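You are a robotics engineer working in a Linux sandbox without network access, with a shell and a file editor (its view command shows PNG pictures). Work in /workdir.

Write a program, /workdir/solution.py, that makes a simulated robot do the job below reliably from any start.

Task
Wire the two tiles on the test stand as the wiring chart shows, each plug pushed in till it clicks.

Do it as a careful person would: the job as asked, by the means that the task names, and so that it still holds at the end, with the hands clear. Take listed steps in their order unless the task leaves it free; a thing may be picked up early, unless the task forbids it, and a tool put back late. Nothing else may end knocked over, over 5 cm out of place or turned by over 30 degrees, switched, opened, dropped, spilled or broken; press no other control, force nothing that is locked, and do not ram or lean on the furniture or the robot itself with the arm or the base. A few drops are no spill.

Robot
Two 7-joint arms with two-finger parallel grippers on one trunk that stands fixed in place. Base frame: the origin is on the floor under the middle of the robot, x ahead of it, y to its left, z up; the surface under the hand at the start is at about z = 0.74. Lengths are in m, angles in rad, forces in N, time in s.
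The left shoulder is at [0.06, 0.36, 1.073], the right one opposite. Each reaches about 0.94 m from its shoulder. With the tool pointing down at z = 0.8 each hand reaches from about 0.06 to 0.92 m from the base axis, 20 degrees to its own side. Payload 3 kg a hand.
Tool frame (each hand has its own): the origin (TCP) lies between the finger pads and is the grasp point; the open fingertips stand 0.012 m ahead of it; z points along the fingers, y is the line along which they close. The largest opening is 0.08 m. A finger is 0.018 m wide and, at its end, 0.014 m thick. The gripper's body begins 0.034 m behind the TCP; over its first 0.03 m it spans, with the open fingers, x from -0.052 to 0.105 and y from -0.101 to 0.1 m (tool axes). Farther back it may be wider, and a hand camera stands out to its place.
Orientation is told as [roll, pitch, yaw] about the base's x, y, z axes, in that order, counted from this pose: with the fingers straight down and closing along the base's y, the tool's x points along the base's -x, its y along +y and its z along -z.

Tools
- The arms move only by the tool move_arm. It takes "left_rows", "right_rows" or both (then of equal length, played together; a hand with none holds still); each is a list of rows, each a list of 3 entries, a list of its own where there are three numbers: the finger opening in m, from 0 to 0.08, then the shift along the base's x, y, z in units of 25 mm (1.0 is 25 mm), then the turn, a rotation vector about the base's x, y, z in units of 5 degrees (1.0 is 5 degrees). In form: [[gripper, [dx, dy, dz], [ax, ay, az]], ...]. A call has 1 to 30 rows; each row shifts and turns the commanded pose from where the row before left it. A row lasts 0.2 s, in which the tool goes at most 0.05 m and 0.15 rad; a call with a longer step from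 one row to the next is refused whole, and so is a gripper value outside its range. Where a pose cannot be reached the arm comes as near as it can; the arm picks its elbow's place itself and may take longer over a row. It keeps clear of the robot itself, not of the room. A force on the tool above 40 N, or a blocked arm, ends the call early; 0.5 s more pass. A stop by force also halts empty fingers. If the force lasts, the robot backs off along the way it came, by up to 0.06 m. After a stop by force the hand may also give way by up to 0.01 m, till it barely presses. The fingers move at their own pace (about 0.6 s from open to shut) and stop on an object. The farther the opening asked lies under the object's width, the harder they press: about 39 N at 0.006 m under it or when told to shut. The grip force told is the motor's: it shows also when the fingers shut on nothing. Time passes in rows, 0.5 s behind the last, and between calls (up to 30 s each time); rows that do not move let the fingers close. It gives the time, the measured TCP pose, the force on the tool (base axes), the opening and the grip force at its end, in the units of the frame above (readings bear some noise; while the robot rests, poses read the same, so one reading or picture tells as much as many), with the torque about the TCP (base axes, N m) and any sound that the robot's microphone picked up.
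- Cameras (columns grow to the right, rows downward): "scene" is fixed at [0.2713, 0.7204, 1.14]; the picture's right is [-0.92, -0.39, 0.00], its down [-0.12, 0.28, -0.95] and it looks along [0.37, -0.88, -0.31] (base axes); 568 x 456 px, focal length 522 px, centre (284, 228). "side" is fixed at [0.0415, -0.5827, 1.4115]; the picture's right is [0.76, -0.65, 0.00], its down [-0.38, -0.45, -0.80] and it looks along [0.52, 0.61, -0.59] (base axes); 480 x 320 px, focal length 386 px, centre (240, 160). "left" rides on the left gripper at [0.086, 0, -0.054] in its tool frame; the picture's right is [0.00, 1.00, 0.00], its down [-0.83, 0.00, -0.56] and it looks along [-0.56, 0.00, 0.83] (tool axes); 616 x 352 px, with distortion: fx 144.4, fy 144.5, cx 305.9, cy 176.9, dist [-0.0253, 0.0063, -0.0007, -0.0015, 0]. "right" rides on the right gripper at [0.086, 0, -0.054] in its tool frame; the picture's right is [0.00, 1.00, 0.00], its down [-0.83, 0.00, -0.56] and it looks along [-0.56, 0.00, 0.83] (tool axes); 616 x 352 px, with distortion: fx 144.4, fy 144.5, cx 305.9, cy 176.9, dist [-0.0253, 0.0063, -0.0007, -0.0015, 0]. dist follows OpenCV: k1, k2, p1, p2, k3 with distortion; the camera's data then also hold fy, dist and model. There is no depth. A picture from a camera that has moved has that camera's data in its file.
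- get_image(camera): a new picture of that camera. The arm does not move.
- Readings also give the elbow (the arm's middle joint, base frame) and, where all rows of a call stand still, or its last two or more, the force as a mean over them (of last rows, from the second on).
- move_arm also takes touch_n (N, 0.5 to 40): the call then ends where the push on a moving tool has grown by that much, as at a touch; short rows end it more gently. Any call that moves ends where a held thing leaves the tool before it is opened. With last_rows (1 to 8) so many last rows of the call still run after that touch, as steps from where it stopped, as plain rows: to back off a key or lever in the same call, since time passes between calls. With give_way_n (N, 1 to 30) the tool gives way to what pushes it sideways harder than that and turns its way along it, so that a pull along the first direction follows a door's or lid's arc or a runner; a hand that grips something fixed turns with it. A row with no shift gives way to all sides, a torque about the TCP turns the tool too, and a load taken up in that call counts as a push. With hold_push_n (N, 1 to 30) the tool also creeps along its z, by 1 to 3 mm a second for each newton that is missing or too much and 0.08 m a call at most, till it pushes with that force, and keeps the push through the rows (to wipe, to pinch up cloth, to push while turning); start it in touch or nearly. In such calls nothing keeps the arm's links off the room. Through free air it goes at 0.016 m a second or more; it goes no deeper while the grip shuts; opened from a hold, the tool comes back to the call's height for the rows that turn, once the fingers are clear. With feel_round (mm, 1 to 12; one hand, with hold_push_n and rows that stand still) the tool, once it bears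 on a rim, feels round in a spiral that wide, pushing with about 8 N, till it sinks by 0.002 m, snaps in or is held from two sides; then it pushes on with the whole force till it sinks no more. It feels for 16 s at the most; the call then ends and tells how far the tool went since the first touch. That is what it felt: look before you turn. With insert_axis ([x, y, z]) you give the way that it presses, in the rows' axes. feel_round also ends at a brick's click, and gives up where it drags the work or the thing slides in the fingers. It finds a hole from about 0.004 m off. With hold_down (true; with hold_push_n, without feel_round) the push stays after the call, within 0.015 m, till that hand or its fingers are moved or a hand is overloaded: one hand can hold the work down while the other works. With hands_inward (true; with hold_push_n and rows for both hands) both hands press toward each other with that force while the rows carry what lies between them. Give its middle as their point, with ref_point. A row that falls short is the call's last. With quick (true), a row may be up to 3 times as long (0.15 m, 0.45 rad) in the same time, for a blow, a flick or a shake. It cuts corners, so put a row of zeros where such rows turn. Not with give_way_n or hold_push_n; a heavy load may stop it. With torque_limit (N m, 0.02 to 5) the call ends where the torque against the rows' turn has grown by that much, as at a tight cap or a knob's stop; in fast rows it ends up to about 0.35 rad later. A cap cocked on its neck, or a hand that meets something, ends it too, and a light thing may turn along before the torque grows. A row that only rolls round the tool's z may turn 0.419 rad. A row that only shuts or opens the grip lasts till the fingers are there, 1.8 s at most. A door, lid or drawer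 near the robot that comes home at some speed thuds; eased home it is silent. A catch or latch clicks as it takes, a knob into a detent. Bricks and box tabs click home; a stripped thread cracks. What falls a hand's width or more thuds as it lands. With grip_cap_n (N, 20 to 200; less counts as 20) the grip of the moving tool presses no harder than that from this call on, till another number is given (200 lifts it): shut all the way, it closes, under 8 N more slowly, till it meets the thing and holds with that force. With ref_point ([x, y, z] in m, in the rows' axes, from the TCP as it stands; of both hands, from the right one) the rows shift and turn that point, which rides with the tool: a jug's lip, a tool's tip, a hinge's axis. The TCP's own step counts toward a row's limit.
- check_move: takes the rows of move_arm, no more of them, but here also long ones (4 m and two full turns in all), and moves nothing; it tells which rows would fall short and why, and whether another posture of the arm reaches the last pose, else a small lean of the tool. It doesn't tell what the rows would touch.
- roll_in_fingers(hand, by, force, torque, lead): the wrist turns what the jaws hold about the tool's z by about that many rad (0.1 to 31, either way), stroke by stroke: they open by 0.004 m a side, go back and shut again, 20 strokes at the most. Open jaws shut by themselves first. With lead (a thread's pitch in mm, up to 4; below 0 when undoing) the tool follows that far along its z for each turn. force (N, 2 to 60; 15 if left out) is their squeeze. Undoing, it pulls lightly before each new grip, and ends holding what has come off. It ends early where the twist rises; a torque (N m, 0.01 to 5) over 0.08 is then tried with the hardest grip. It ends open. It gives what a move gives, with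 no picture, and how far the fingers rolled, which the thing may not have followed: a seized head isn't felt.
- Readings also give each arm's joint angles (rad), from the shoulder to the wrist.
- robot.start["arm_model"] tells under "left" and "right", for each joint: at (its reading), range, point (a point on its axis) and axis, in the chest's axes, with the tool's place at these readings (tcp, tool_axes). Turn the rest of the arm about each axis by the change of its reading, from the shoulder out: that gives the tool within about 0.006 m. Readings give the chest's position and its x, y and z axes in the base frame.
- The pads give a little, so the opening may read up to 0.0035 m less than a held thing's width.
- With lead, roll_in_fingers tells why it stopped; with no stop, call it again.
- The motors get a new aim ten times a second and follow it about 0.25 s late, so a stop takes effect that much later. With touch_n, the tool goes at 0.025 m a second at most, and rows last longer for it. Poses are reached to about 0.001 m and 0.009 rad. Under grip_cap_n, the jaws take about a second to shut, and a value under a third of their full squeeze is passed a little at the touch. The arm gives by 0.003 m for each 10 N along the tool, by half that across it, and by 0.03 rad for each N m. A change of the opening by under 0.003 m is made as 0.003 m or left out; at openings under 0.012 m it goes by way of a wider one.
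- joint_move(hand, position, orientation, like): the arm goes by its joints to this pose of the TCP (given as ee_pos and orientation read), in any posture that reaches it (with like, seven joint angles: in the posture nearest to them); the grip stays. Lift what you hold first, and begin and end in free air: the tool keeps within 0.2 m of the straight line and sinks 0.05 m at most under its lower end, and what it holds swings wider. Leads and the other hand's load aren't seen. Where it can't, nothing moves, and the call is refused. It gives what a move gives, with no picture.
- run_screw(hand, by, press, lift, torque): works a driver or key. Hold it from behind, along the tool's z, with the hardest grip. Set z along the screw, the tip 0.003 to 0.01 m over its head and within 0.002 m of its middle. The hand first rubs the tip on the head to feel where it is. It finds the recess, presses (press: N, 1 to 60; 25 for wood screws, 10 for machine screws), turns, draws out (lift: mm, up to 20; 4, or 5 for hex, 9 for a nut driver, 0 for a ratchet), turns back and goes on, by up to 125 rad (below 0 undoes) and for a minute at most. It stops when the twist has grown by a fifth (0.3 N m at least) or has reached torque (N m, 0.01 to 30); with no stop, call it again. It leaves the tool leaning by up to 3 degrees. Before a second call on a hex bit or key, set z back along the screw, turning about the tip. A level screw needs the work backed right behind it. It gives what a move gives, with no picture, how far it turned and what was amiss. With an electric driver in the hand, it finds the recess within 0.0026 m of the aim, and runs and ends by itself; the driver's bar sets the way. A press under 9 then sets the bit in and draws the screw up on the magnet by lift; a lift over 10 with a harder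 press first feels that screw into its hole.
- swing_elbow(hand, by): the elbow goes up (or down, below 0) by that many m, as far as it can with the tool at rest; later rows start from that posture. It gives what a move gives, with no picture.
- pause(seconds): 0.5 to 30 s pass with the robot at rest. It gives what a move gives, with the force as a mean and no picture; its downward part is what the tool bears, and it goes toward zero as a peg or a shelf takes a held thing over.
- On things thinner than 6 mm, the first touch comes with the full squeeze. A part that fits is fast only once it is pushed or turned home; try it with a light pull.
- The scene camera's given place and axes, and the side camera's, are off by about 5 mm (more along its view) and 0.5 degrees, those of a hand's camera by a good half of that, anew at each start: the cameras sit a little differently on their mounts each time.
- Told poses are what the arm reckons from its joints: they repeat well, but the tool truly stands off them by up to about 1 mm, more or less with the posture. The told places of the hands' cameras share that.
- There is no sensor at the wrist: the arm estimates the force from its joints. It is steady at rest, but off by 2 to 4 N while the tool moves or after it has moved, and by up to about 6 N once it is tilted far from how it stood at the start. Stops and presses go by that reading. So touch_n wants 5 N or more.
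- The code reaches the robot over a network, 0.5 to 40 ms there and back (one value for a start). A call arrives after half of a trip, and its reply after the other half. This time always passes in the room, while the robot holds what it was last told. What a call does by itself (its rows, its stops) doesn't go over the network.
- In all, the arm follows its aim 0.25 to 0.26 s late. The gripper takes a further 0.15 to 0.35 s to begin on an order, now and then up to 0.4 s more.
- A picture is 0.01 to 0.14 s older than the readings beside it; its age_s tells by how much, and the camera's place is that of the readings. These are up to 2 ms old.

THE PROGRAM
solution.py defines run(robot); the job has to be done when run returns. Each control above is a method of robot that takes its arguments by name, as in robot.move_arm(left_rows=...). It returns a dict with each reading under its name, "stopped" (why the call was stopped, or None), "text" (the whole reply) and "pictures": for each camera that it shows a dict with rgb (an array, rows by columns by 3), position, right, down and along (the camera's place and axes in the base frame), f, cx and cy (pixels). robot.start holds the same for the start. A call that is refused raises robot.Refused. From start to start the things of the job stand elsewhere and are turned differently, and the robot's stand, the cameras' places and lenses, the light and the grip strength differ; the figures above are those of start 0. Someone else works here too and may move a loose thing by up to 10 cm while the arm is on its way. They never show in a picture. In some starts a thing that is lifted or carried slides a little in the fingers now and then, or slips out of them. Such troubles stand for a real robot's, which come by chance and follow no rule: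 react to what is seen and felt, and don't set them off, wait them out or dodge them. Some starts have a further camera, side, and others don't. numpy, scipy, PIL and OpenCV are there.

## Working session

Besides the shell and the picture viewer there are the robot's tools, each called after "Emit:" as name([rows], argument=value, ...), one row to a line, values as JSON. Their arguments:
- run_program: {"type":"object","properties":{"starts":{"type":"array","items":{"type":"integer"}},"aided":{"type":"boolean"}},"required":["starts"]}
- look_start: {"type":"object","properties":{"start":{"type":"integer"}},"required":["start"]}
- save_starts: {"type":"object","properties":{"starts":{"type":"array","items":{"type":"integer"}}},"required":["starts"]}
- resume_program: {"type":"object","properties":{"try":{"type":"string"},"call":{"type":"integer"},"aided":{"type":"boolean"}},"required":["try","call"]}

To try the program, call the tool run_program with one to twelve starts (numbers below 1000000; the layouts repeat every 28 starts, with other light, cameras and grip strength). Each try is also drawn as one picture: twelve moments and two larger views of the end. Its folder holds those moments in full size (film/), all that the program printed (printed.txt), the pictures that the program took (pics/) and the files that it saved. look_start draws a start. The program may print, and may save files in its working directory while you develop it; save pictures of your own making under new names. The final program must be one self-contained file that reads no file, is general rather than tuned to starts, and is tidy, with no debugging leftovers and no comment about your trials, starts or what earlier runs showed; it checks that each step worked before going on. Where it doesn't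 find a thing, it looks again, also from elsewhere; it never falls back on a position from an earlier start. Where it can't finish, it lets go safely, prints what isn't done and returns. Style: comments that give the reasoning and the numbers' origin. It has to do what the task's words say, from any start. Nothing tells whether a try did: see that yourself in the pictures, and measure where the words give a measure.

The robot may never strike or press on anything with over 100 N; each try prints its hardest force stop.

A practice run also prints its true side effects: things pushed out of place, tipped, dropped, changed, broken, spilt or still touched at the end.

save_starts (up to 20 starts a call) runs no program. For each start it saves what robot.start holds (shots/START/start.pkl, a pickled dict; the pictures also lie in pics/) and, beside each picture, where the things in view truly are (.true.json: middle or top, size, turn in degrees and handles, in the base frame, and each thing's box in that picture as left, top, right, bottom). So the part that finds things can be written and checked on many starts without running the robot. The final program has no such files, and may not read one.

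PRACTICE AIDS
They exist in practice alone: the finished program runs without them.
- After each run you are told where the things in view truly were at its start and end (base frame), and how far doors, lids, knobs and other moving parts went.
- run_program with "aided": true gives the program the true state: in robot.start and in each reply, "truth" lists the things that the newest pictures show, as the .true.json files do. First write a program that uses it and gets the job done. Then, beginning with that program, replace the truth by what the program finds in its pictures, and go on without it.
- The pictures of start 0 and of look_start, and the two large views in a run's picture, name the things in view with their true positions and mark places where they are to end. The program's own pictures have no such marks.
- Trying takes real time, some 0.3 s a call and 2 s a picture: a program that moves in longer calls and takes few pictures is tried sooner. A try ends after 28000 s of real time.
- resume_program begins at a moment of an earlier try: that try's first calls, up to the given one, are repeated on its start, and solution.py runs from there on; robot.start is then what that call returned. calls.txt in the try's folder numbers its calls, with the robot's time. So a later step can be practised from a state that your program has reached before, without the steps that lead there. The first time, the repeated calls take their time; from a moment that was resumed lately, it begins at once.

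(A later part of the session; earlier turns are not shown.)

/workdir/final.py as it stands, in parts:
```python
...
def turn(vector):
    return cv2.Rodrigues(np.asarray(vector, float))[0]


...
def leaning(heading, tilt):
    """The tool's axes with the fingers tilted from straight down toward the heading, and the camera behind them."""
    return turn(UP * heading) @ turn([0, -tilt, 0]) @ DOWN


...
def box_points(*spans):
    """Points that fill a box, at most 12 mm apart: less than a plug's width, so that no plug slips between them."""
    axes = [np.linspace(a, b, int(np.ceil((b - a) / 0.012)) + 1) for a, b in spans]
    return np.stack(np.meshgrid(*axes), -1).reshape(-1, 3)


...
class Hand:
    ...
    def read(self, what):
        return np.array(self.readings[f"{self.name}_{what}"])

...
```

```bash
cd /workdir; cat fin/c_hand.py fin/d_plan.py
```

```text
# ----------------------------------------------------------------------------------------------------------------------
# The arms
# ----------------------------------------------------------------------------------------------------------------------

FREE_AIR = TABLE + 0.19     # above the stand's top even if joint_move sinks by its 0.05 m
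CARRY = TABLE + 0.122       # a plug carried this high clears the wired cords, and the camera looks down on the sockets
SKIM = TABLE + 0.035        # a plug carried this low clears lying things, and its cord stays on the bench
TUG = 9                     # a touch that ends a move: twice the error of the force reading while the tool moves
STILL = (np.zeros(3), np.zeros(3))


class Setback(Exception):
    """A step did not work. The job looks again and goes on from what it sees."""


class Arm:
    """An arm's kinematics, to choose a posture in which a whole course of poses is within reach.

    Between joint moves the arm only follows the tool, so a posture badly chosen runs into a joint's end on the way.
    """

    def __init__(self, readings, name):
        model = readings["arm_model"][name]
        self.side = 1 if name == "left" else -1
        self.chest = np.array(readings["chest position"])
        self.at, self.range = np.array(model["at"]), np.array(model["range"])
        self.points, self.axes = np.array(model["point"]), np.array(model["axis"])
        self.axes /= np.linalg.norm(self.axes, axis=1)[:, None]
        self.tcp, self.tool = np.array(model["tcp"]), np.array(model["tool_axes"]).T
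        self.shoulder = self.chest + self.points[0]

    def forward(self, joints):
        """The tool's place and axes, and each joint's point and axis. Joint 3 is the elbow, joint 4 the wrist."""
        rotation, shift, points, axes = np.eye(3), self.chest, [], []
        for point, axis, angle in zip(self.points, self.axes, joints - self.at):
            points.append(rotation @ point + shift)
            axes.append(rotation @ axis)
            rotation = rotation @ turn(axis * angle)
            shift = points[-1] - rotation @ point
        return rotation @ self.tcp + shift, rotation @ self.tool, np.array(points), np.array(axes)

    def solve(self, joints, pose, swing=None, rounds=4):
        """Damped least squares toward a pose; a radian counts as 0.3 m. Gives (joints, miss, the joints' points).

        The swing is a weak wish for how far the elbow stands out of the upright plane through shoulder and wrist.
        """
        for _ in range(rounds):
            place, tool, points, axes = self.forward(joints)
            miss = np.r_[pose[0] - place, 0.3 * cv2.Rodrigues(pose[1] @ tool.T)[0].ravel()]
            jacobian, error = np.vstack([np.cross(axes, place - points).T, 0.3 * axes.T]), miss
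            if swing is not None:
                out = np.cross(UP, points[4] - self.shoulder)
                out *= self.side / np.linalg.norm(out)
                row = np.cross(axes, points[3] - points) @ out * (np.arange(7) < 3)
                jacobian = np.vstack([jacobian, 0.1 * row])
                error = np.r_[miss, 0.1 * (swing - (points[3] - self.shoulder) @ out)]
            step = jacobian.T @ np.linalg.solve(jacobian @ jacobian.T + 2e-5 * np.eye(len(error)), error)
            size = np.abs(step).max()
            joints = np.clip(joints + step * min(1.0, 0.3 / (size + 1e-9)), *self.range.T)
            if size < 2e-3:
                break
        return joints, np.linalg.norm(miss), points

    def posture(self, pose, swing):
        """Solve from a guess with the elbow up, the shoulder turned to the place and the wrist to the heading."""
        reach = pose[0] - self.shoulder
        azimuth, heading = np.arctan2(reach[1], reach[0]), np.arctan2(-pose[1][1, 0], -pose[1][0, 0])
        guess = np.array([-self.side * azimuth, 0.5, 0, 1.9, 0, 0.6, self.side * (heading - azimuth)])
        return self.solve(guess, pose, swing, 40)

    def reserve(self, joints, miss, points):
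        """The least reserve of a posture, roughly in rad: below 0 it is too tight, and 0.15 is ample."""
        to_ends = min((joints - self.range[:, 0]).min(), (self.range[:, 1] - joints).min()) - 0.1
        to_straight = joints[3] - 0.55
        # A rack stands beside the robot, so the elbow and the forearm go at most 0.04 m outside the shoulder.
        to_rack = 0.40 - max(self.side * points[3, 1], self.side * points[3:5, 1].mean())
        return min(to_ends, to_straight, 4 * to_rack, 0.15) - 100 * max(0, miss - 0.003)

    def plan(self, poses):
        """(least reserve on the course, joints at its first pose) for the best of a few swings of the elbow."""
        best = (-np.inf, None)
        path = [pose for a, b in zip(poses, poses[1:]) for pose in between(a, b, 0.04, 0.15)]
        for swing in (0, -0.05, 0.05, -0.1, 0.1, -0.16):
            first = state = self.posture(poses[0], swing)
            score = self.reserve(*state)
            for pose in path:
                if score <= best[0]:
                    break
                state = self.solve(state[0], pose)
                score = min(score, self.reserve(*state))
            score -= 0.5 * abs(swing)
            if score > best[0]:
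                best = (score, first[0])
        return best


class Hand:
    """One hand with its arm and camera. Both hands keep the robot's latest reply in the same readings."""

    def __init__(self, robot, readings, name):
        self.robot, self.readings, self.name = robot, readings, name
        self.arm, self.camera = Arm(readings, name), Camera(readings["pictures"][name], self.pose)
        self.side = self.arm.side
        self.opening, self.clicked = 0.08, False
        self.stand = None       # the stand as this hand measures it, so that the arm's own error drops out

    def read(self, what):
        return np.array(self.readings[f"{self.name}_{what}"])

    @property
    def pose(self):
        return self.read("ee_pos"), Rotation.from_euler("xyz", self.read("orientation")).as_matrix() @ DOWN

    @property
    def holding(self):
        """The fingers are told to shut, and something keeps them at least half a cord's thickness apart."""
        return self.opening == 0 and self.read("width") > 0.0015

    def play(self, steps, **options):
        """Run (shift, turn) steps as rows, in move_arm's units of 25 mm and 5 degrees. Tells whether it was stopped."""
        rows = [[self.opening, (shift / 0.025).tolist(), (np.degrees(spin) / 5).tolist()] for shift, spin in steps]
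        for first in range(0, len(rows), 30):
            reply = self.robot.move_arm(**{f"{self.name}_rows": rows[first:first + 30]}, **options)
            self.readings.update(reply)
            self.clicked |= "snap" in (reply.get("heard") or "")
            if reply["stopped"]:
                return True
        return False

    def nudge(self, shift):
        """Shift the commanded pose slowly. Unlike move, this keeps the push that the arm's give has built up."""
        rows = int(np.linalg.norm(shift) / 0.0013) + 1
        return self.play([(shift / rows, np.zeros(3))] * rows)

    def move(self, *poses, **options):
        """Go through poses on straight lines, in rows a little under move_arm's limits of 0.05 m and 0.15 rad."""
        path = [self.pose]
        for pose in poses:
            path += between(path[-1], pose, 0.04, 0.13)
        return self.play([(b[0] - a[0], turn_between(a[1], b[1])) for a, b in zip(path, path[1:])], **options)

    def is_at(self, pose, within=0.005):
        return np.linalg.norm(self.pose[0] - pose[0]) <= within

    def reach(self, *poses, **options):
        self.move(*poses, **options)
        if not self.is_at(poses[-1]):
            raise Setback(f"the {self.name} hand was held up on its way")

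    def grip(self, opening):
        self.opening = opening
        if self.play([STILL]):      # a stop halts the fingers too
            self.play([STILL])

    def let_go(self):
        """Open only a little, so as not to push the neighbours about, and rise."""
        self.grip(min(max(self.opening, self.read("width") + 0.008), 0.08))
        self.move(at_height(self.pose, FREE_AIR))

    def can_follow(self, poses):
        """The course is within the arm's reach, and stays a gripper's width short of the other hand's parking place."""
        return all(self.side * place[1] > -0.25 for place, _ in poses) and self.arm.plan(poses)[0] > -0.05

    def travel(self, *poses):
        """Go through free air to the first pose, in a posture that suits those to follow."""
        if self.pose[0][2] < FREE_AIR - 0.01:
            self.reach(at_height(self.pose, FREE_AIR))
        place, axes = poses[0]
        with suppress(self.robot.Refused):      # where the joints find no way, the straight line is left
            self.readings.update(self.robot.joint_move(
                hand=self.name, position=place.tolist(), like=self.arm.plan(poses)[1].tolist(),
                orientation=Rotation.from_matrix(axes @ DOWN).as_euler("xyz").tolist()))
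        if not self.is_at(poses[0]):
            self.reach(poses[0])

    def park(self):
        """Wait high up and as far out as the forearm may go, out of the other hand's way."""
        pose = np.array([0.47, 0.42 * self.side, 1.1]), DOWN
        if not self.is_at(pose, 0.01):
            self.travel(pose)

    def look(self):
        self.play([STILL])          # a picture is older than the readings, so the arm comes to rest first
        return View(self.robot.get_image(camera=self.name)["pictures"][self.name]["rgb"], self.camera, self.pose)


# ----------------------------------------------------------------------------------------------------------------------
# Where there is room for the hand, and where a plug should lie
# ----------------------------------------------------------------------------------------------------------------------

# The fingers take a plug from above and behind. They must lean by 21 degrees or more for the gripper's body to clear
# the stand's top at a socket, and by 27 at the most for the camera to clear the bench at a lying plug. The full lean
# holds a plug best against tipping nose up, and leaves the wrist 6 degrees to make up for it if it does.
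LEAST_TILT, TILT, FULL_TILT = rad([21, 23, 27])
# The TCP from the body's middle: so high that the leaning fingertips just clear the bench, and so far back that they
# close on the middle of the body.
GRIP_POINT = np.array([-0.004, 0, 0.0085])
ROOM = 0.022            # between a plug's middle and a hanging cord: half a body, and half the cord's uncertainty

# The gripper in its tool frame: body (front, rear and the bulge opposite the camera), camera and half-open fingers.
HULL = np.vstack([box_points((-0.022, 0.022), (-0.101, 0.101), (-0.046, -0.034)),
                  box_points((-0.032, 0.032), (-0.101, 0.101), (-0.11, -0.058)),
                  box_points((-0.052, -0.03), (-0.03, 0.03), (-0.08, -0.044)),
                  box_points((0.075, 0.11), (-0.02, 0.02), (-0.09, -0.05)),
                  box_points((-0.009, 0.009), (-0.033, 0.033), (-0.034, 0.012))])
# A plug from above in its own frame: the body, and the line from strain relief to nose.
FOOTPRINT = np.vstack([box_points((-0.014, 0.014), (-0.008, 0.008), (0, 0)),
                       box_points((-TAIL, TAIL), (-0.004, 0.004), (0, 0))])

# A way to take a plug. The slew turns the hand off the plug's heading; the closing pads then turn the plug in line.
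Grip = namedtuple("Grip", "slew tilt opening")


def grip_pose(plug, grip):
    """The hand's pose for a grip. It follows the pitch of a plug that a twisted cord holds up at one end."""
    tilt = np.clip(grip.tilt + plug.pitch * np.cos(grip.slew), -rad(25), FULL_TILT)
    return plug.centre + plug.axes @ turn(UP * grip.slew) @ GRIP_POINT, leaning(plug.heading + grip.slew, tilt)


def in_rectangle(points, place, heading, ahead, aside):
    x, y, _ = ((points - place) @ turn(UP * heading)).T
    return ((x > ahead[0]) & (x < ahead[1]) & (np.abs(y) < aside)).any()


def under_fingers(points, place, heading, opening):
    """The fingertips are 18 mm wide and 14 mm thick; 2 to 3 mm are added all round."""
    return in_rectangle(points, place, heading, (-0.012, 0.015), opening / 2 + 0.016)


def under_camera(points, place, heading):
    """At the full lean, the camera's edge 0.12 m behind the TCP comes down to below the top of a lying plug."""
    return in_rectangle(points, place, heading, (-0.13, -0.1), 0.025)


def hand_room(stand, pose, wired):
    """The gap between the gripper and the stand, with a plug standing 40 mm out of each wired socket."""
    points = stand.local(pose[0] + HULL @ pose[1].T)
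    boxes = [STAND_BOX] + [((SOCKETS[s] - 0.008, 0, -SOCKET_HEIGHT), (SOCKETS[s] + 0.008, 0.04, 0.007)) for s in wired]
    return min(np.linalg.norm(np.maximum(lack(points, low), lack(high, points)), axis=1).min()
               for low, high in np.array(boxes))


def cord_room(stand, points, wired):
    """How far points on the bench are from being under the cords of wired sockets; below 0 inside a loop."""
    u, d, _ = np.moveaxis(stand.local(points), -1, 0)
    room = np.ones_like(u)
    for _, link in CHART:
        ends = [SOCKETS[socket] for socket in link if socket in wired]
        if len(ends) == 1:      # the cord comes straight out, and is down on the bench after 0.1 m
            room = np.minimum(room, np.hypot(u - ends[0], np.maximum(d - 0.1, 0)))
        elif ends:              # half an ellipse, not quite as deep as the cord would reach if it were drawn to a V
            half, drop = abs(ends[1] - ends[0]) / 2, SOCKET_HEIGHT - LYING
            depth = 0.85 * np.sqrt((CORD / 2) ** 2 - half ** 2 - drop ** 2)
            x, y = u - np.mean(ends), np.maximum(d - 0.04, 1e-6)
            room = np.minimum(room, np.hypot(x, y) * (1 - 1 / np.hypot(x / half, y / depth)))
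    return room


class Scene:
    """What one view from above shows on the bench. The first lead is the one that is being wired."""

    def __init__(self, view, stand, leads):
        self.view, self.stand, self.leads = view, stand, leads
        self.loose = [plug for lead in leads for plug in lead.ends if not plug.socket]

    def plug_points(self, but=None):
        outlines = [plug.centre + FOOTPRINT @ plug.axes.T for plug in self.loose if plug is not but]
        return np.vstack([np.empty((0, 3)), *outlines])

    def cord_points(self, but=None):
        return np.vstack([lead.path_from(but)[6:] if but in lead.ends else lead.path for lead in self.leads])


class Site:
    """A loose plug in its scene, and the ways to bring it to a better place, which is to last while these are wired.

    A place's fault is in metres of detour: a wish counts a few times the distance by which it is missed, a must 20
    times or more.
    """

    def __init__(self, scene, lead, plug, wired, socket=None):
        self.scene, self.stand, self.plug, self.wired = scene, scene.stand, plug, wired
        self.path, self.partner = lead.path_from(plug), lead.partner(plug)
        self.toward = self.stand.lying(SOCKETS[socket], 0.1) if socket else plug.centre
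        # A map of the distance to the nearest other plug or cord, as far out as is safely short of the bench's edge.
        self.step, self.span = 0.002, (-0.45, 0.45)
        points = lattice(self.stand.lying(0), self.stand.right, -self.stand.inward, self.span, (0, 0.27), self.step)
        empty = (sum(scene.view.sample(colour, points - UP * 0.005) for colour in COLOURS) < 0.5).astype(np.uint8)
        cv2.polylines(empty, [self.cells(self.path).round().astype(np.int32)], False, 1, 6)
        cv2.circle(empty, self.cells(plug.centre).round().astype(int).tolist(), 12, 1, -1)
        self.gaps = distance_to(empty == 0) * self.step
        self.places = points[::5, ::5].reshape(-1, 3)

    def cells(self, points):
        return (self.stand.local(points)[..., :2] - (self.span[0], 0)) / self.step

    def gap(self, points):
        return map_coordinates(self.gaps, self.cells(np.atleast_2d(points)).T[::-1], order=1, mode="nearest")

    def fault(self, places):
        u, d, _ = self.stand.local(places).T
        span = np.linalg.norm(places - self.partner.centre, axis=1)
        # It must lie clear of the wired cords, far enough out for the gripper to turn, and before the stand.
        fault = 20 * (lack(cord_room(self.stand, places, self.wired), 0.04) + lack(d, 0.095) + lack(0.33, np.abs(u)))
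        # It should lie well out, with room for the fingers, and near where it has to go.
        fault += 3 * lack(0.16, d) + 5 * lack(self.gap(places), 0.035) + np.linalg.norm(places - self.toward, axis=1)
        # The cord must stay slack from a seated partner; a loose partner should be neither crowded nor pulled along.
        return fault + (20 * lack(0.25, span) if self.partner.socket else 3 * lack(span, 0.07) + lack(0.2, span))

    def spots(self):
        """The four best places, apart from each other, in case the arm cannot reach the first."""
        faults, spots = self.fault(self.places), []
        for _ in range(4):
            spots.append(self.places[faults.argmin()])
            faults[np.linalg.norm(self.places - spots[-1], axis=1) < 0.045] = np.inf
        return spots

    def drags(self, seated):
        """(where to pinch the cord, its heading there, where to take it), best first. The plug trails behind."""
        stand, places, drags = self.stand, self.places, []
        offsets = self.plug.centre - places
        distances = np.linalg.norm(offsets, axis=1)
        for k in range(3, min(len(self.path) - 10, 36), 2):
            point, trail = self.path[k], TAIL + (k + 1) * STRIDE
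            faults = self.fault(places + offsets * np.minimum(1, trail / np.maximum(distances, 1e-6))[:, None])
            faults += 0.3 * np.linalg.norm(places - point, axis=1)
            # The hand must stay off the stand and the wired cords, and go far enough to take the plug along.
            faults += 20 * (lack(stand.local(places)[:, 1], 0.08) + lack(distances, trail + 0.02))
            for share in (0.3, 0.6, 1):
                faults += 20 * lack(cord_room(stand, point + share * (places - point), seated), 0.015)
            if self.partner.socket:     # a taut cord would pull the stand along
                outlet = self.partner.centre - TAIL * stand.inward
                faults += 40 * lack(CORD - k * STRIDE - 0.025, np.linalg.norm(places - outlet, axis=1))
            # The pinch needs room, also from the cord's own other parts, and a short trail is steered best.
            rest = np.r_[self.path[:max(k - 8, 0)], self.path[k + 8:]]
            gap = min(self.gap(point)[0], np.linalg.norm(rest - point, axis=1).min())
            fault = faults.min() + 40 * lack(cord_room(stand, point, seated), ROOM) + 15 * lack(gap, 0.025)
            fault += 0.5 * trail
            if self.partner.socket:     # farther from the plug the cord may be on its way up to the socket
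                fault += 8 * lack(0.09, trail)
            course = self.path[k - 2] - self.path[k + 2]
            drags.append((fault, point, np.arctan2(course[1], course[0]), places[faults.argmin()]))
        return [drag[1:] for drag in sorted(drags, key=lambda drag: drag[0])]

    def rakes(self, seated):
        """(from, to) for the shut fingertips, to draw out a plug that lies crosswise within 0.14 m of the stand."""
        stand, rakes = self.stand, []
        things = np.vstack([self.scene.plug_points(), self.scene.cord_points()])
        gain = 0.14 - stand.local(self.plug.centre)[1]
        if gain < 0.015 or abs(wrap(self.plug.heading - stand.heading)) < rad(45):
            return []
        # The tips go down behind the body or else behind the cord, which gives the more the farther from the plug.
        for k, point in enumerate([self.plug.centre - 0.008 * self.plug.axes[:, 0], *self.path[:17:4]]):
            u, d, _ = stand.local(point)
            behind = [stand.point(u, d - back) for back in np.arange(0.018, 0.05, 0.004)]
            free = [p for p in behind if not under_fingers(things, p - 0.003 * stand.inward, stand.heading, 0.004)]
            goal = stand.point(u, min(d + gain + 0.015 * (k - 1), 0.22))
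            if free and cord_room(stand, np.linspace(free[0], goal, 6), seated).min() > 0.02:
                rakes.append((free[0], goal))
        return rakes
```

```bash
cd /workdir; cat fin/e_job.py
```

```text
# ----------------------------------------------------------------------------------------------------------------------
# The job
# ----------------------------------------------------------------------------------------------------------------------

HOLD_DOWN = 24          # on the stand's top: its friction then takes a plug's push, with 16 N to spare to the arm's stop
GIVE = 0.0003           # the arm's give for each newton, from the robot's description
# Where to aim in turn, as u and h from the socket's middle: twice at the middle, then round it by what it forgives.
AIMS = ((0, 0), (0, 0), (0, 0.002), (0, -0.002), (0.002, 0), (-0.002, 0))


class Job:
    def __init__(self, robot):
        self.robot, readings = robot, dict(robot.start)
        self.left, self.right = self.hands = [Hand(robot, readings, name) for name in ("left", "right")]
        self.stand, self.stand_known = None, False
        self.seated = set()     # the sockets in which a plug has clicked
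        self.strangers = []     # see find_leads
        self.reached_for = []   # where the fingers went down since the last click, so that no failure is kept up
        self.askew = 0          # how often a plug has sat askew in the fingers since the last click

    def other(self, hand):
        return self.right if hand is self.left else self.left

    def nearer_first(self, point):
        return sorted(self.hands, key=lambda hand: -hand.side * point[1])

    def bring(self, hand, *poses):
        self.other(hand).park()
        hand.travel(*poses)

    def empty_sockets(self):
        return [name for name in SOCKETS if name not in self.seated]

    def unwired(self):
        return [(colour, link) for colour, link in CHART if not set(link) <= self.seated]

    def times_reached_for(self, point):
        return sum(np.linalg.norm((point - old)[:2]) < 0.012 for old in self.reached_for)

    # ---- Looking

    def locate_stand(self):
        """Look over the bench from one place after another, until two thirds of the sockets' score is seen."""
        for place in ((0.5, 0.05, 0.98), (0.5, -0.12, 0.98), (0.42, 0.18, 1.0), (0.56, -0.02, 1.02)):
            hand = self.nearer_first(place)[0]
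            self.bring(hand, (np.array(place), leaning(0, rad(10))))
            score, stand = search_stand(hand.look())
            if score > 6 and all(self.measure_stand(each, stand) for each in (hand, self.other(hand))):
                self.stand, self.stand_known = hand.stand, True
                return
        raise Setback("the test stand was not found")

    def measure_stand(self, hand, stand):
        """Measure the stand with a hand's camera and, the first time, that camera's mount along with it."""
        # The u on the hand's own side, d, h, turn and tilt of each view. The low ones are where the plugs will go
        # in, and are left out when cords hang there.
        low = [] if self.seated else [(0.06, 0.05, 0.02, 0, 23), (0.16, 0.05, 0.02, 0, 23)]
        places = [(0.12, 0.08, 0.13, 0, 10), (0.1, 0.06, 0.08, 0, 0), (0.06, 0.10, 0.06, -25, 23), *low,
                  (0.16, 0.10, 0.06, 25, 23)]
        views = []

        def pose(u, d, h, slew, tilt):
            return stand.point(-hand.side * u, d, h), leaning(stand.heading - hand.side * rad(slew), rad(tilt))

        def sightings():
            return [sighting for view in views for sighting in sight_sockets(view, stand, self.empty_sockets())]

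        self.bring(hand, *[pose(*place) for place in places])
        for place in places:
            hand.reach(pose(*place))
            views.append(hand.look())
            if len(views) == 2:     # the two high views must bear the stand out before the hand goes down before it
                if len(sightings()) < len(self.empty_sockets()) / 2:
                    return False
                stand, _ = fit_stand(stand, sightings(), 0.02)
        for _ in range(2):
            stand, miss = fit_stand(stand, sightings(), 0.02, None if hand.stand else hand.camera)
        if miss > 0.6:              # half as much again as a sighting's own error
            return False
        hand.stand = stand
        return True

    def overview(self, u):
        """Look down on the bench before the stand. That also checks the stand's place, and that no plug came out."""
        if not self.stand_known:
            self.locate_stand()
        # Leaning back by 10 degrees, the camera has both the bench's edge and the sockets in view.
        pose = self.stand.point(u, 0.125, 0.13), leaning(self.stand.heading, rad(-10))
        hand = self.nearer_first(pose[0])[0]
        self.bring(hand, pose)
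        view = hand.look()
        sightings = sight_sockets(view, hand.stand, SOCKETS)
        if sightings:           # a shift of less than half the sockets' search range is made up for when aiming
            moved = np.linalg.norm(fit_stand(hand.stand, sightings, 0.01)[0].origin - hand.stand.origin) > 0.007
        else:                   # fingers and cords can hide a few empty sockets, but not five
            moved = sum(abs(SOCKETS[name] - u) < 0.25 for name in self.empty_sockets()) > 4
        if moved:
            self.stand_known = False
            raise Setback("the test stand has moved")
        self.seated -= {name for _, name, _ in sightings}
        return view

    def across(self, lead):
        return np.mean([self.stand.local(plug.centre)[0] for plug in lead.ends])

    def find_lead(self, colour, link):
        """The scene round a link's lead: the one that is begun, or else the outermost one on the link's side."""
        middle, begun, best = np.mean([SOCKETS[socket] for socket in link]), self.seated & set(link), None
        outward = -1 if middle < -0.01 else 1
        first = middle * (1.8 if colour == "red" else 0.6)      # red leads are best sought outside the yellow ones
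        for offset in (0, 0.13, -0.13, 0.24):
            u = np.clip(first + outward * offset, -0.32, 0.32)
            view = self.overview(u)
            leads = find_leads(view, self.stand, colour, self.seated, self.strangers)
            fitting = [lead for lead in leads if {lead.ends[1].socket} - {None} == begun]
            if not fitting:
                continue
            lead = max(fitting, key=lambda lead: outward * self.across(lead))
            # One view is enough if the cord is followed well, the pairing is sure, and it is not seen from aside.
            doubt = lack(UNSEEN / 2, lead.cost) + lack(lead.margin, CLEAR_MARGIN)
            doubt += 200 * lack(0.16, abs(self.across(lead) - u))
            if not best or doubt < best[0]:
                best = doubt, view, [lead] + [other for other in leads if other is not lead]
            if doubt == 0:
                break
        if not best:
            raise Setback(f"no {colour} lead was found")
        _, view, leads = best
        return Scene(view, self.stand, leads + find_leads(view, self.stand, OTHER_COLOUR[colour], self.seated))

    # ---- Choosing the next step

    def grips(self, scene, plug, wired, ways=((0, FULL_TILT), (0, TILT)), patience=2):
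        """The best grips on a plug that have room while these sockets are wired. A way is (half turn, tilt)."""
        if cord_room(self.stand, plug.centre, wired) < ROOM or self.times_reached_for(plug.centre) >= patience:
            return []
        plugs, cords, rated = scene.plug_points(but=plug), scene.cord_points(but=plug), []
        # The play is what the open fingers leave beside the body: less where neighbours are close.
        for (rank, (flip, tilt)), slew, play in product(enumerate(ways), rad([0, 12, -12, 24, -24, 36, -36]),
                                                        (0.013, 0.006)):
            grip = Grip(flip + slew, tilt, WIDTH[plug.colour] / np.cos(slew) + 0.018 * abs(np.tan(slew)) + play)
            pose = grip_pose(plug, grip)
            spot = pose[0], plug.heading + grip.slew
            blocked = under_fingers(plugs, *spot, grip.opening) or (tilt > TILT and under_camera(plugs, *spot))
            if not blocked and hand_room(self.stand, pose, wired) > 0.005:
                on_cord = under_fingers(cords, *spot, grip.opening)
                rated.append((abs(slew) + 0.1 * rank + 0.15 * (play < 0.01) + 0.5 * on_cord, grip))
        return [grip for _, grip in sorted(rated)[:8]]

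    def first_end(self, lead, link):
        """Which plug goes first into which socket, so that its partner is left lying free: (plug, socket)."""
        ends = sorted(lead.ends, key=lambda plug: self.stand.local(plug.centre)[0])

        def trouble(i, j):
            """The partner should not be pulled along, nor end under the hanging cord; left is best put to left."""
            u, partner = SOCKETS[link[j]], ends[1 - i]
            span = np.linalg.norm(self.stand.point(u, 0.04) - partner.centre + TAIL * partner.axes[:, 0])
            aside = (self.stand.local(partner.centre)[0] - u) * (1 - 2 * i)
            way = abs(self.stand.local(ends[i].centre)[0] - u)
            return lack(0.17, span) + 1.5 * lack(aside, 0.07) + 0.04 * (i != j) + 0.05 * way

        i, j = min(product((0, 1), repeat=2), key=lambda choice: trouble(*choice))
        return ends[i], link[j]

    def clear_way(self, scene, link):
        """Move one plug of another lead that this link's cord would bury or shut in. Tells whether it did."""
        after = self.seated | set(link)
        for lead in scene.leads[1:]:
            for plug in (end for end in lead.ends if not end.socket):
                buried = cord_room(self.stand, plug.centre, link) < ROOM
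                if buried or (self.grips(scene, plug, self.seated) and not self.grips(scene, plug, after)):
                    # A red plug has to stay free through both yellow links.
                    before_it = {s for colour, sockets in CHART for s in sockets if colour == "yellow" != plug.colour}
                    if self.relocate(Site(scene, lead, plug, after | before_it)):
                        return True
        return False

    def advance(self, colour, link, make_room):
        """Take one step toward a link: put a plug in, or move one to a better place."""
        scene = self.find_lead(colour, link)
        lead = scene.leads[0]
        if make_room and self.clear_way(scene, link):
            return
        sure = lead.margin >= CLEAR_MARGIN
        if lead.ends[1].socket:
            plug, (socket,) = lead.ends[0], set(link) - self.seated
        else:
            plug, socket = self.first_end(lead, link)
            partner, (second,), then = lead.partner(plug), set(link) - {socket}, self.seated | {socket}
            if make_room and not self.grips(scene, partner, then):
                if self.relocate(Site(scene, lead, partner, then, second)):
                    return
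            self.strangers = [end for end in scene.loose if end is not plug and not (end is partner and sure)]
        site = Site(scene, lead, plug, self.seated, socket)
        # The second plug decides what is joined. While its pairing is unsure it is only moved, which shows its cord.
        if sure or not lead.ends[1].socket:
            # Each hand serves the sockets of its own half, which leaves the other half to the holding hand.
            hands = [hand for hand in self.nearer_first(plug.centre + self.stand.point(SOCKETS[socket]))
                     if hand.side * SOCKETS[socket] <= 0]
            for grip, hand in product(self.grips(scene, plug, self.seated), hands):
                home = self.stand.point(SOCKETS[socket], 0.017, GRIP_POINT[2]), leaning(self.stand.heading, grip.tilt)
                onward = [self.stage(socket, grip), home]
                if hand.can_follow(self.course(grip_pose(plug, grip), onward)):
                    self.connect(hand, site, grip, socket, onward)
                    return
        if not self.relocate(site):
            self.reached_for.clear()
            raise Setback("neither hand can get at the plug or its cord")

    # ---- Taking a plug and putting it down

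    def course(self, pose, onward):
        """Down to a grip's pose, up again, out from the stand if it lies beside it, and on through further poses."""
        (u, d, _), height = self.stand.local(pose[0]), max(onward[0][0][2], pose[0][2])
        clear = self.stand.point(u, max(d, 0.05)), pose[1]
        return [at_height(pose, FREE_AIR), pose, at_height(pose, height), at_height(clear, height), *onward]

    def close_in(self, hand, site, grip):
        """Measure a plug anew on the way down to it, first from 0.14 m above the bench and then from 0.05 m above it."""
        def checked(plug):
            if plug.likeness < 0.6:
                raise Setback("the plug is not where it was seen")
            return plug

        seen, overview, lying = site.plug, site.scene.view, hand.stand.lying(0)[2]
        hand.reach(at_height(grip_pose(seen, grip), TABLE + 0.14))
        above = hand.look()
        plug = flat = fit_plug(Plug(seen.colour, np.r_[seen.centre[:2], lying], seen.heading), [above],
                               (0.01, 0.01, 0, 0.3, 0))
        if flat.likeness < 0.75:    # it may hang from its cord, higher up on the ray along which it was seen
            ray = overview.eye - seen.centre
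            guesses = [Plug(seen.colour, seen.centre + ray * rise / ray[2], seen.heading)
                       for rise in (0.012, 0.024, 0.036)]
            plug = likeliest([flat] + [fit_plug(guess, [overview, above], (0.01, 0.01, 0.01, 0.3, 0.3))
                                       for guess in guesses])
        hand.reach((grip_pose(checked(plug), grip)[0] + UP * 0.05, hand.pose[1]), touch_n=TUG)
        near = hand.look()
        if plug is flat:
            plug = flat = fit_plug(flat, [near], (0.004, 0.004, 0, 0.3, 0), close=True)
        # Two views also give height and pitch. Where these are within their own error, lying flat is the surer fit.
        guesses = [plug, Plug(seen.colour, plug.centre + UP * 0.006, plug.heading, plug.pitch - 0.4)]
        plug = likeliest(fit_plug(guess, [above, near], (0.006, 0.003, 0.006, 0.2, 0.3), close=True)
                         for guess in guesses)
        return checked(flat if abs(plug.pitch) < rad(5) and plug.centre[2] < lying + 0.003 else plug)

    def pick(self, hand, site, grip, onward):
        """Take a plug and carry it to the first onward pose. Gives its middle in the tool's frame."""
        self.reached_for.append(site.plug.centre)
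        self.bring(hand, *self.course(grip_pose(site.plug, grip), onward))
        hand.opening = grip.opening
        plug = self.close_in(hand, site, grip)
        pose = grip_pose(plug, grip)
        if hand_room(self.stand, pose, self.seated) < 0.002:
            raise Setback("the plug lies too near the stand")
        hand.reach(shifted(pose, UP * 0.025), pose, touch_n=TUG)
        hand.grip(0)
        # A data plug on its side reads 2 mm narrower, and a cord caught beside the body 3 mm wider.
        if not -0.0015 < hand.read("width") - WIDTH[plug.colour] < 0.0025:
            raise Setback("the fingers did not close on the plug alone")
        pose = hand.pose
        for _ in range(2):          # a single stop may be the force reading's error; a second one is a taut cord
            stopped = hand.move(*self.course(hand.pose, onward[:1])[2:], touch_n=TUG)
            if not hand.holding:
                raise Setback("the plug slipped out of the fingers")
            if not stopped:
                return (plug.centre - pose[0]) @ pose[1] * (1, 0, 1)        # the pads centre it between them
        self.put_down(hand, pose)
        raise Setback("a cord is caught")

    def put_down(self, hand, pose):
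        """Lower a plug to just above the bench, or onto whatever lies there, before letting go."""
        for _ in range(3):
            hand.move(at_height(pose, hand.pose[0][2]), shifted(pose, UP * 0.002), touch_n=TUG)
            if hand.is_at(pose, 0.025) or not hand.holding:
                break
        hand.let_go()

    # ---- Moving a plug to a better place. Each way tells whether it could be used.

    def relocate(self, site):
        return self.carry(site) or self.rake(site) or self.drag(site)

    def carry(self, site):
        """Take the plug by any grip, also upright or from its nose, and lay it down pointing toward the stand."""
        plug, stand = site.plug, self.stand
        grips = self.grips(site.scene, plug, self.seated, list(product((0, np.pi), (TILT, 0))), patience=3)
        for grip, spot, hand in product(grips, site.spots(), self.nearer_first(plug.centre)):
            held_heading = plug.heading + np.arctan(np.tan(grip.slew))
            swing = np.clip(wrap(stand.heading - held_heading), -rad(100), rad(100))    # what the wrist can turn
            source, goal = grip_pose(plug, grip), grip_pose(Plug(plug.colour, spot, plug.heading + swing), grip)
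            low = at_height(goal, SKIM)
            free = stand.local(source[0])[1] > 0.03 and all(
                hand_room(stand, pose, self.seated) > 0.005 and cord_room(stand, pose[0], self.seated) > 0.015
                for pose in between(self.course(source, [low])[3], low, 0.02, 0.2))
            onward = [low if free else at_height(goal, CARRY), goal]
            if hand_room(stand, goal, self.seated) > 0.005 and hand.can_follow(self.course(source, onward)):
                self.pick(hand, site, grip, onward)
                self.put_down(hand, goal)
                return True
        return False

    def begin_stroke(self, source, goal, heading, tilt, lift, opening):
        """Set the fingertips on the bench for a stroke. Gives the hand and the stroke's further poses, or None."""
        tips = 0.012 * np.cos(tilt) + 0.009 * np.sin(tilt)          # the fingertips' lowest edge below the TCP
        axes = leaning(heading, tilt)
        for hand in self.nearer_first(source):
            low = hand.stand.origin[2] - SOCKET_HEIGHT + tips
            heights = FREE_AIR, low, low + lift, low + lift, low + lift / 3
            poses = [at_height((place, axes), z) for place, z in zip([source] * 3 + [goal] * 2, heights)]
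            room = min(hand_room(self.stand, pose, self.seated) for pose in poses[1:])
            if not self.times_reached_for(source) and room > 0.004 and hand.can_follow(poses):
                self.reached_for.append(source)
                self.bring(hand, *poses)
                hand.opening = opening
                hand.reach(at_height(poses[1], TABLE + 0.08), touch_n=TUG)
                hand.move(poses[1], touch_n=6)
                return hand, poses[2:]
        return None

    def rake(self, site):
        """Draw the plug away from the stand with the nearly shut fingertips."""
        for source, goal in site.rakes(self.seated):
            if stroke := self.begin_stroke(source, goal, self.stand.heading, TILT, 0, 0.004):
                hand, poses = stroke
                hand.move(poses[-1], touch_n=TUG)
                hand.move(shifted(hand.pose, 0.012 * self.stand.inward + 0.005 * UP), touch_n=TUG)   # come off it
                hand.move(at_height(hand.pose, FREE_AIR))
                return True
        return False

    def drag(self, site):
        """Pinch the cord where it lies free, and pull the plug out by it."""
        plugs, inward = site.scene.plug_points(), self.stand.heading
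        for (source, heading, goal), flip in product(site.drags(self.seated), (0, np.pi)):
            heading = inward + np.arctan(np.tan(heading - inward)) + flip
            if under_fingers(plugs, source, heading, 0.024):
                continue
            if stroke := self.begin_stroke(source, goal, heading, 0, 0.01, 0.024):
                hand, poses = stroke
                hand.grip(0)
                if not hand.holding:
                    raise Setback("the fingers missed the cord")
                hand.move(*poses, touch_n=TUG)
                hand.grip(0.016)
                hand.let_go()
                return True
        return False

    # ---- Plugging in

    def stage(self, socket, grip, aside=0.0):
        """The pose before and above a socket from which the camera sees both the held plug and the sockets."""
        place = self.stand.point(SOCKETS[socket] + aside, 0.05)
        return at_height((place, leaning(self.stand.heading, grip.tilt)), CARRY)

    def connect(self, hand, site, grip, socket, onward):
        """Take a plug and push it into its socket. If it does not go in, it is laid back on the bench."""
        # The look is taken from a little aside, where the plug does not hide the socket, and first the cord's side.
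        aside = 0.025 * np.sign(self.stand.local(site.partner.centre)[0] - SOCKETS[socket])
        held = self.pick(hand, site, grip, [self.stage(socket, grip, aside), *onward])
        try:
            for attempt, (u, h) in enumerate(AIMS):
                nose, axes = self.take_aim(hand, site.plug.colour, held, grip, trust=1 if attempt % 2 else 0.5)
                front = hand.stand.point(SOCKETS[socket] + u, 0.005, h) - axes @ nose, axes
                hand.reach(self.stage(socket, grip))
                with self.stand_held_down(self.other(hand), socket):
                    # The first push is gentle. Later ones go as near to the arm's own stop at 40 N as a step allows.
                    if self.push_home(hand, front, *((22, 36) if attempt else (15, 30))):
                        self.seated.add(socket)
                        self.reached_for, self.askew = [], 0
                        hand.grip(0.026)        # 5 mm beside the body, and still clear of the next socket's plug
                        hand.move(shifted(hand.pose, UP * 0.06 - self.stand.inward * 0.015))
                        return
                aside = -aside
                hand.reach(self.stage(socket, grip, aside), touch_n=TUG)
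            raise Setback("the plug does not go in")
        finally:
            if hand.holding:
                hand.move(self.stage(socket, grip), touch_n=2 * TUG)
                self.other(hand).park()
                goals = [grip_pose(Plug(site.plug.colour, spot, hand.stand.heading), grip._replace(slew=0))
                         for spot in site.spots()]
                self.put_down(hand, next((goal for goal in goals if hand.can_follow([hand.pose, goal])), goals[0]))

    def take_aim(self, hand, colour, held, grip, trust):
        """Measure the sockets and the held plug in one picture, so that the camera's error is the same for both.

        Gives the nose's tip in the tool's frame, and the tool's axes that point the plug straight in. From behind,
        the plug is seen no better than it was on the bench, so a small slide is believed only as far as the trust.
        """
        view, (place, axes) = hand.look(), hand.pose
        if not hand.holding:
            raise Setback("the plug slipped out of the fingers")
        if sightings := sight_sockets(view, hand.stand, self.empty_sockets()):
            hand.stand, _ = fit_stand(hand.stand, sightings, 0.002)
        expected = Plug(colour, place + axes @ held, hand.stand.heading)
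        plug = fit_plug(expected, [view], (0.001, 0.002, 0.003, 0, 0.2), close=True, pale=True)
        slide = (plug.centre - expected.centre) @ expected.axes
        # The wrist makes up for pitch between the least tilt and 34 degrees, and the socket takes 3 more.
        tilts = LEAST_TILT, rad(34)
        upright = tilts[0] - rad(3) < grip.tilt - plug.pitch < tilts[1] + rad(3)
        if plug.likeness < 0.5 or not upright or np.abs(slide).max() > 0.005:
            self.askew += 1
            if self.askew % 3:      # where new grips change nothing, the picture may be wrong: the push will tell
                raise Setback("the plug sits askew in the fingers")
            trust = float(plug.likeness > 0.8)
        elif plug.pitch > rad(3) or abs(slide[2]) > 0.0025:         # beyond the fit's error, so it has truly slid
            trust = 1
        centre = expected.centre + expected.axes @ (slide * (trust, 1, trust))
        plug = Plug(colour, centre, expected.heading, trust * plug.pitch)
        # Pushed nose up, a plug buckles at the pads and jams, so the aim errs by a degree the other way.
        tilt = np.clip(grip.tilt - plug.pitch - rad(1), *tilts)
        return (plug.centre + TIP[colour] * plug.axes[:, 0] - place) @ axes, leaning(plug.heading, tilt)

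    @contextmanager
    def stand_held_down(self, holder, socket):
        """Press the shut fingertips on the stand's top, at its front edge, where they also keep it from tipping."""
        # The holder keeps a gripper's width from the socket, and leans away from the other hand.
        u = np.clip(SOCKETS[socket] - holder.side * 0.22, -0.225, 0.225)
        heading = self.stand.heading - holder.side * rad(60)
        top = holder.stand.point(u, -0.013, STAND_BOX[1][2] + 0.016), leaning(heading, rad(30))
        try:
            holder.travel(shifted(top, UP * 0.1 - along(heading) * 0.04), top)
            holder.opening = 0
            holder.reach(shifted(top, UP * 0.005))
            holder.play([STILL])
            wanted = holder.read("force")[2] + HOLD_DOWN            # counted from the reading in free air
            for _ in range(6):
                missing = wanted - holder.read("force")[2]
                if missing < 4:
                    break
                holder.nudge(-UP * min(0.005, 0.93 * missing * GIVE))
            if wanted - holder.read("force")[2] > HOLD_DOWN / 2:
                self.stand_known = False
                raise Setback("the stand is not under the holding hand")
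            yield
        finally:
            holder.move(at_height(holder.pose, FREE_AIR + 0.04))

    def push_home(self, hand, front, at_rim, inside):
        """Push in from 5 mm before the socket in small steps until the click, or else draw back. Tells if it clicked.

        The two limits are for a nose that bears on the rim, within the first 3 mm, and for one that is inside.
        """
        inward = hand.stand.inward
        hand.reach(shifted(front, UP * 0.015 - inward * 0.004), front, touch_n=TUG)
        hand.move(front)            # takes up what is left of the way, and gives a force reading at rest
        rest, hand.clicked = hand.read("force"), False
        for step in [0.005] * 2 + [0.002] * 14:     # in all: the gap, the nose's 12 mm and the arm's give at 40 N
            stopped = hand.nudge(inward * step)
            force, depth = (rest - hand.read("force")) @ inward, (hand.pose[0] - front[0]) @ inward - 0.005
            if hand.clicked or stopped or force > (at_rim if depth < 0.003 else inside):
                break
        if not stopped:             # ease off, or the hand would spring forward when the fingers open
            hand.nudge(-inward * max(0, force - 4) * 1.2 * GIVE)
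        if not hand.clicked:
            hand.move(shifted(front, -inward * 0.004))
        return hand.clicked

    # ---- The whole job

    def attempt(self, what, step, *arguments):
        """Run a step. After a setback, say what it was and bring the hands up, empty."""
        try:
            step(*arguments)
        except (Setback, self.robot.Refused) as setback:
            print(f"{what}: {setback}")
            for hand in self.hands:
                if hand.pose[0][2] < FREE_AIR - 0.01:
                    hand.let_go()

    def wire(self, colour, link):
        # With two leads of a colour half in, their loose ends could be mixed up.
        begun = [other for other_colour, other in self.unwired() if other_colour == colour and self.seated & set(other)]
        if begun and link not in begun:
            return
        for step in range(16):      # two steps would do; making room for others must not use up all of the rest
            if set(link) <= self.seated:
                return
            self.attempt(" - ".join(link), self.advance, colour, link, step < 7)

    def work(self):
        for _ in range(2):          # the second round is for what failed, or was found open at the last look
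            for colour, link in self.unwired():
                self.wire(colour, link)
            for u in (-0.1, 0.1):
                self.attempt("last look", self.overview, u)
            if not self.unwired():
                break
        for hand in self.hands:
            self.attempt("parking", hand.park)
        missing = [" - ".join(link) for _, link in self.unwired()]
        print("Not wired: " + "; ".join(missing) if missing else "All four leads clicked home.")


def run(robot):
    Job(robot).work()
```

```bash
cd /workdir; grep -n "0.07\b\|0\.016\|camera" src/*.py | head -40; cat replay.py; ls runs | tail -12
```

```text
src/hand.py:81:        return View(self.robot.get_image(camera=self.name)["pictures"][self.name]["rgb"], self.lens, self.pose)
src/job.py:25:    return ((ahead > -0.012) & (ahead < 0.015) & (np.abs(aside) < opening / 2 + 0.016)).any()
src/job.py:28:def under_camera(pose, points):
src/job.py:30:    return (pose[0][2] + (CAMERA @ pose[1][2]).min() < TABLE + 0.016) and ((local[:, 0] > 0.07) & (local[:, 0] < 0.12) & (np.abs(local[:, 1]) < 0.025)).any()
src/job.py:97:        return fault + (20 * short(0.25, span) if self.partner.socket else 3 * short(span, 0.07) + short(0.2, span))
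src/job.py:257:            if not under_fingers(*fingers, plugs) and not (tilt > TILT and under_camera(pose, plugs)) and hand_room(self.stand, pose, wired) > 0.005:
src/job.py:268:            return short(0.17, span) + 1.5 * short(aside, 0.07) + 0.04 * (i != j) + 0.05 * abs(self.stand.local(ends[i].centre)[0] - u)
src/job.py:319:            ray = ground.scene.view.camera()[0] - plug.centre
src/job.py:432:                hand.grip(0.016)
src/vision.py:62:    def camera(self):
src/vision.py:67:        place, axes = self.camera()
src/vision.py:79:        rays = np.c_[flat, np.ones(len(flat))] @ self.camera()[1]
src/vision.py:177:        corners = view.project(plug.centre + grid((-0.04, 0.028), (-0.018, 0.018), (-0.016, 0.016)) @ plug.axes.T)
src/vision.py:181:        self.eye, axes = view.camera()
src/vision.py:231:    step, eye = 0.002, stand.local(view.camera()[0])
src/vision.py:275:        self.view, self.corner, self.step = view, view.camera()[0][:2] - (0.35, 0.6), 0.0015
src/vision.py:282:        place = self.view.camera()[0]
src/vision.py:341:    fixed = [Plug(colour, stand.point(SOCKETS[socket], 0.016), stand.heading, socket=socket) for link in links for socket in link & seated]
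import sys,pickle,numpy as np,importlib,time
import final
np.set_printoptions(precision=3,suppress=True,linewidth=200)
class Refused(Exception): pass
class End(BaseException): pass
def flat(x):
    if isinstance(x,dict): return [v for k in sorted(x) for v in flat(x[k])]
    if isinstance(x,(list,tuple)): return [v for y in x for v in flat(y)]
    return [] if isinstance(x,str) else [float(x)]
for run in sys.argv[1:]:
    L=[(n,k,x) for n,k,x in pickle.load(open(run+'/log.pkl','rb')) if n!='tag']
    T=[n=='tag' and k==('pic','front') for n,k,x in pickle.load(open(run+'/log.pkl','rb'))]
    A=pickle.load(open(run+'/log.pkl','rb')); skip=set()
    for i,t in enumerate(T):
        if t: skip|={i+1,i+2}
    L=[a for i,a in enumerate(A) if a[0]!='tag' and i not in skip]
    class R:
        start=L[0][2]; Refused=Refused; i=0; worst=0; nd=0
        def __getattr__(s,n):
            def f(**k):
                R.i+=1; m,kk,x=L[R.i]
                if m!=n or set(k)!=set(kk) or len(flat(k))!=len(flat(kk)): print('DIVERGES',R.i,n,str(k)[:200],'|',m,str(kk)[:200]); raise End
                d=np.abs(np.array(flat(k)+[0])-(flat(kk)+[0])).max()
                if d>0.02:
                    R.nd+=1
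                    if R.nd<4: print(' diff',R.i,n,round(d,3),str(k)[:100])
                R.worst=max(R.worst,d); return x
            return f
    t=time.time()
    try: final.run(R())
    except End: pass
    print(run,R.i,len(L)-1,'worst',R.worst,R.nd,'%.0fs'%(time.time()-t))
018_start22
018_start23
018_start24
018_start25
018_start26
018_start27
019_start13
019_start16
019_start21
019_start3
019_start49
019_start8
```

```bash
cd /workdir; sed -n 10,35p src/job.py; grep -n "CAMERA" src/*.py; python3 - <<'E'
import numpy as np, final as F
for t in (23,25,27):
    pose=(np.array([0,0,F.TABLE+F.LYING+0.0085]),F.leaning(0,np.radians(t)))
    C=F.box_points((0.075, 0.11), (-0.02, 0.02), (-0.09, -0.05))@pose[1].T+pose[0]
    i=C[:,2].argmin(); print(t,C[i]-[0,0,F.TABLE])
E
cat > uc.py <<'E'
import sys,final,numpy as np
old=final.under_camera
def uc(points,place,heading):
    r=old(points,place,heading)
    if r:
        x,y,_=((points-place)@final.turn(final.UP*heading)).T
        m=(x>-0.13)&(x<-0.1)&(np.abs(y)<0.025)
        print('under',m.sum(),x[m].min().round(3),x[m].max().round(3),y[m].min().round(3),y[m].max().round(3))
    return r
final.under_camera=uc
exec(open('replay.py').read())
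E
OMP_NUM_THREADS=1 python3 uc.py runs/019_start3 | tail -20
```

```text
def at_height(pose, z):
    return np.r_[pose[0][:2], z], pose[1]


Grip = namedtuple("Grip", "slew tilt opening")


def grip_pose(plug, grip):
    tilt = np.clip(grip.tilt + plug.pitch * np.cos(grip.slew), -rad(25), rad(27))
    return plug.centre + plug.axes @ turn(UP * grip.slew) @ GRIP, leaning(plug.heading + grip.slew, tilt)


def under_fingers(place, heading, opening, points):
    ahead, aside, _ = ((points - place) @ turn(UP * heading)).T
    return ((ahead > -0.012) & (ahead < 0.015) & (np.abs(aside) < opening / 2 + 0.016)).any()


def under_camera(pose, points):
    local = (points - pose[0]) @ pose[1]
    return (pose[0][2] + (CAMERA @ pose[1][2]).min() < TABLE + 0.016) and ((local[:, 0] > 0.07) & (local[:, 0] < 0.12) & (np.abs(local[:, 1]) < 0.025)).any()


def hand_room(stand, pose, wired):
    points = stand.local(pose[0] + HULL @ pose[1].T)
    boxes = [((-0.25, -0.085, -1), (0.25, 0, 0.06))] + [((SOCKETS[s] - 0.008, 0, -1), (SOCKETS[s] + 0.008, 0.04, 0.007)) for s in wired]
src/job.py:30:    return (pose[0][2] + (CAMERA @ pose[1][2]).min() < TABLE + 0.016) and ((local[:, 0] > 0.07) & (local[:, 0] < 0.12) & (np.abs(local[:, 1]) < 0.025)).any()
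src/things.py:19:CAMERA = grid((0.075, 0.11), (-0.02, 0.02), (-0.09, -0.05))
src/things.py:21:                  grid((-0.052, -0.03), (-0.03, 0.03), (-0.08, -0.044)), CAMERA,
23 [-0.12079209 -0.02        0.01854482]
25 [-0.12082477 -0.02        0.01432738]
27 [-0.12071024 -0.02        0.01011137]
under 1 -0.113 -0.113 0.025 0.025
under 1 -0.113 -0.113 0.025 0.025
under 1 -0.113 -0.113 0.025 0.025
under 1 -0.103 -0.103 0.023 0.023
under 1 -0.103 -0.103 0.023 0.023
under 7 -0.118 -0.104 0.0 0.016
under 7 -0.118 -0.104 0.0 0.016
under 8 -0.117 -0.101 -0.023 -0.004
under 8 -0.117 -0.101 -0.023 -0.004
under 1 -0.121 -0.121 -0.025 -0.025
under 1 -0.121 -0.121 -0.025 -0.025
under 14 -0.128 -0.1 -0.024 -0.0
under 14 -0.128 -0.1 -0.024 -0.0
under 13 -0.127 -0.102 -0.001 0.023
under 13 -0.127 -0.102 -0.001 0.023
 diff 84 joint_move 0.168 {'hand': 'left', 'position': [0.6929742851650328, 0.13716276467991362, 0.9299999999999999], 'like': 
 diff 85 move_arm 0.397 {'left_rows': [[np.float64(0.0281), [-0.0025142966993474403, -0.012744706401727202, -1.0060000000000
 diff 91 move_arm 0.796 {'left_rows': [[np.float64(0.0281), [0.02848060912094663, -0.006027710379514772, -0.9953557116430067
DIVERGES 93 move_arm {'left_rows': [[0, [0.0, 0.0, 1.4013333333333344], [0.0, 0.0, 0.0]], [0, [0.0, 0.0, 1.40133333333333], [0.0, 0.0, 0.0]], [0, [0.0, 0.0, 1.4013333333333344], [0.0, 0.0, 0.0]], [0, [0.0, 0.0, 0.0], [0.0 | move_arm {'left_rows': [[0, [0.0, 0.0, 1.4013333333333344], [0.0, 0.0, 0.0]], [0, [0.0, 0.0, 1.40133333333333], [0.0, 0.0, 0.0]], [0, [0.0, 0.0, 1.4013333333333344], [0.0, 0.0, 0.0]], [0, [0.0, 0.0, 0.0], [0.0
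runs/019_start3 93 445 worst 0.795603408698081 3 11s
```

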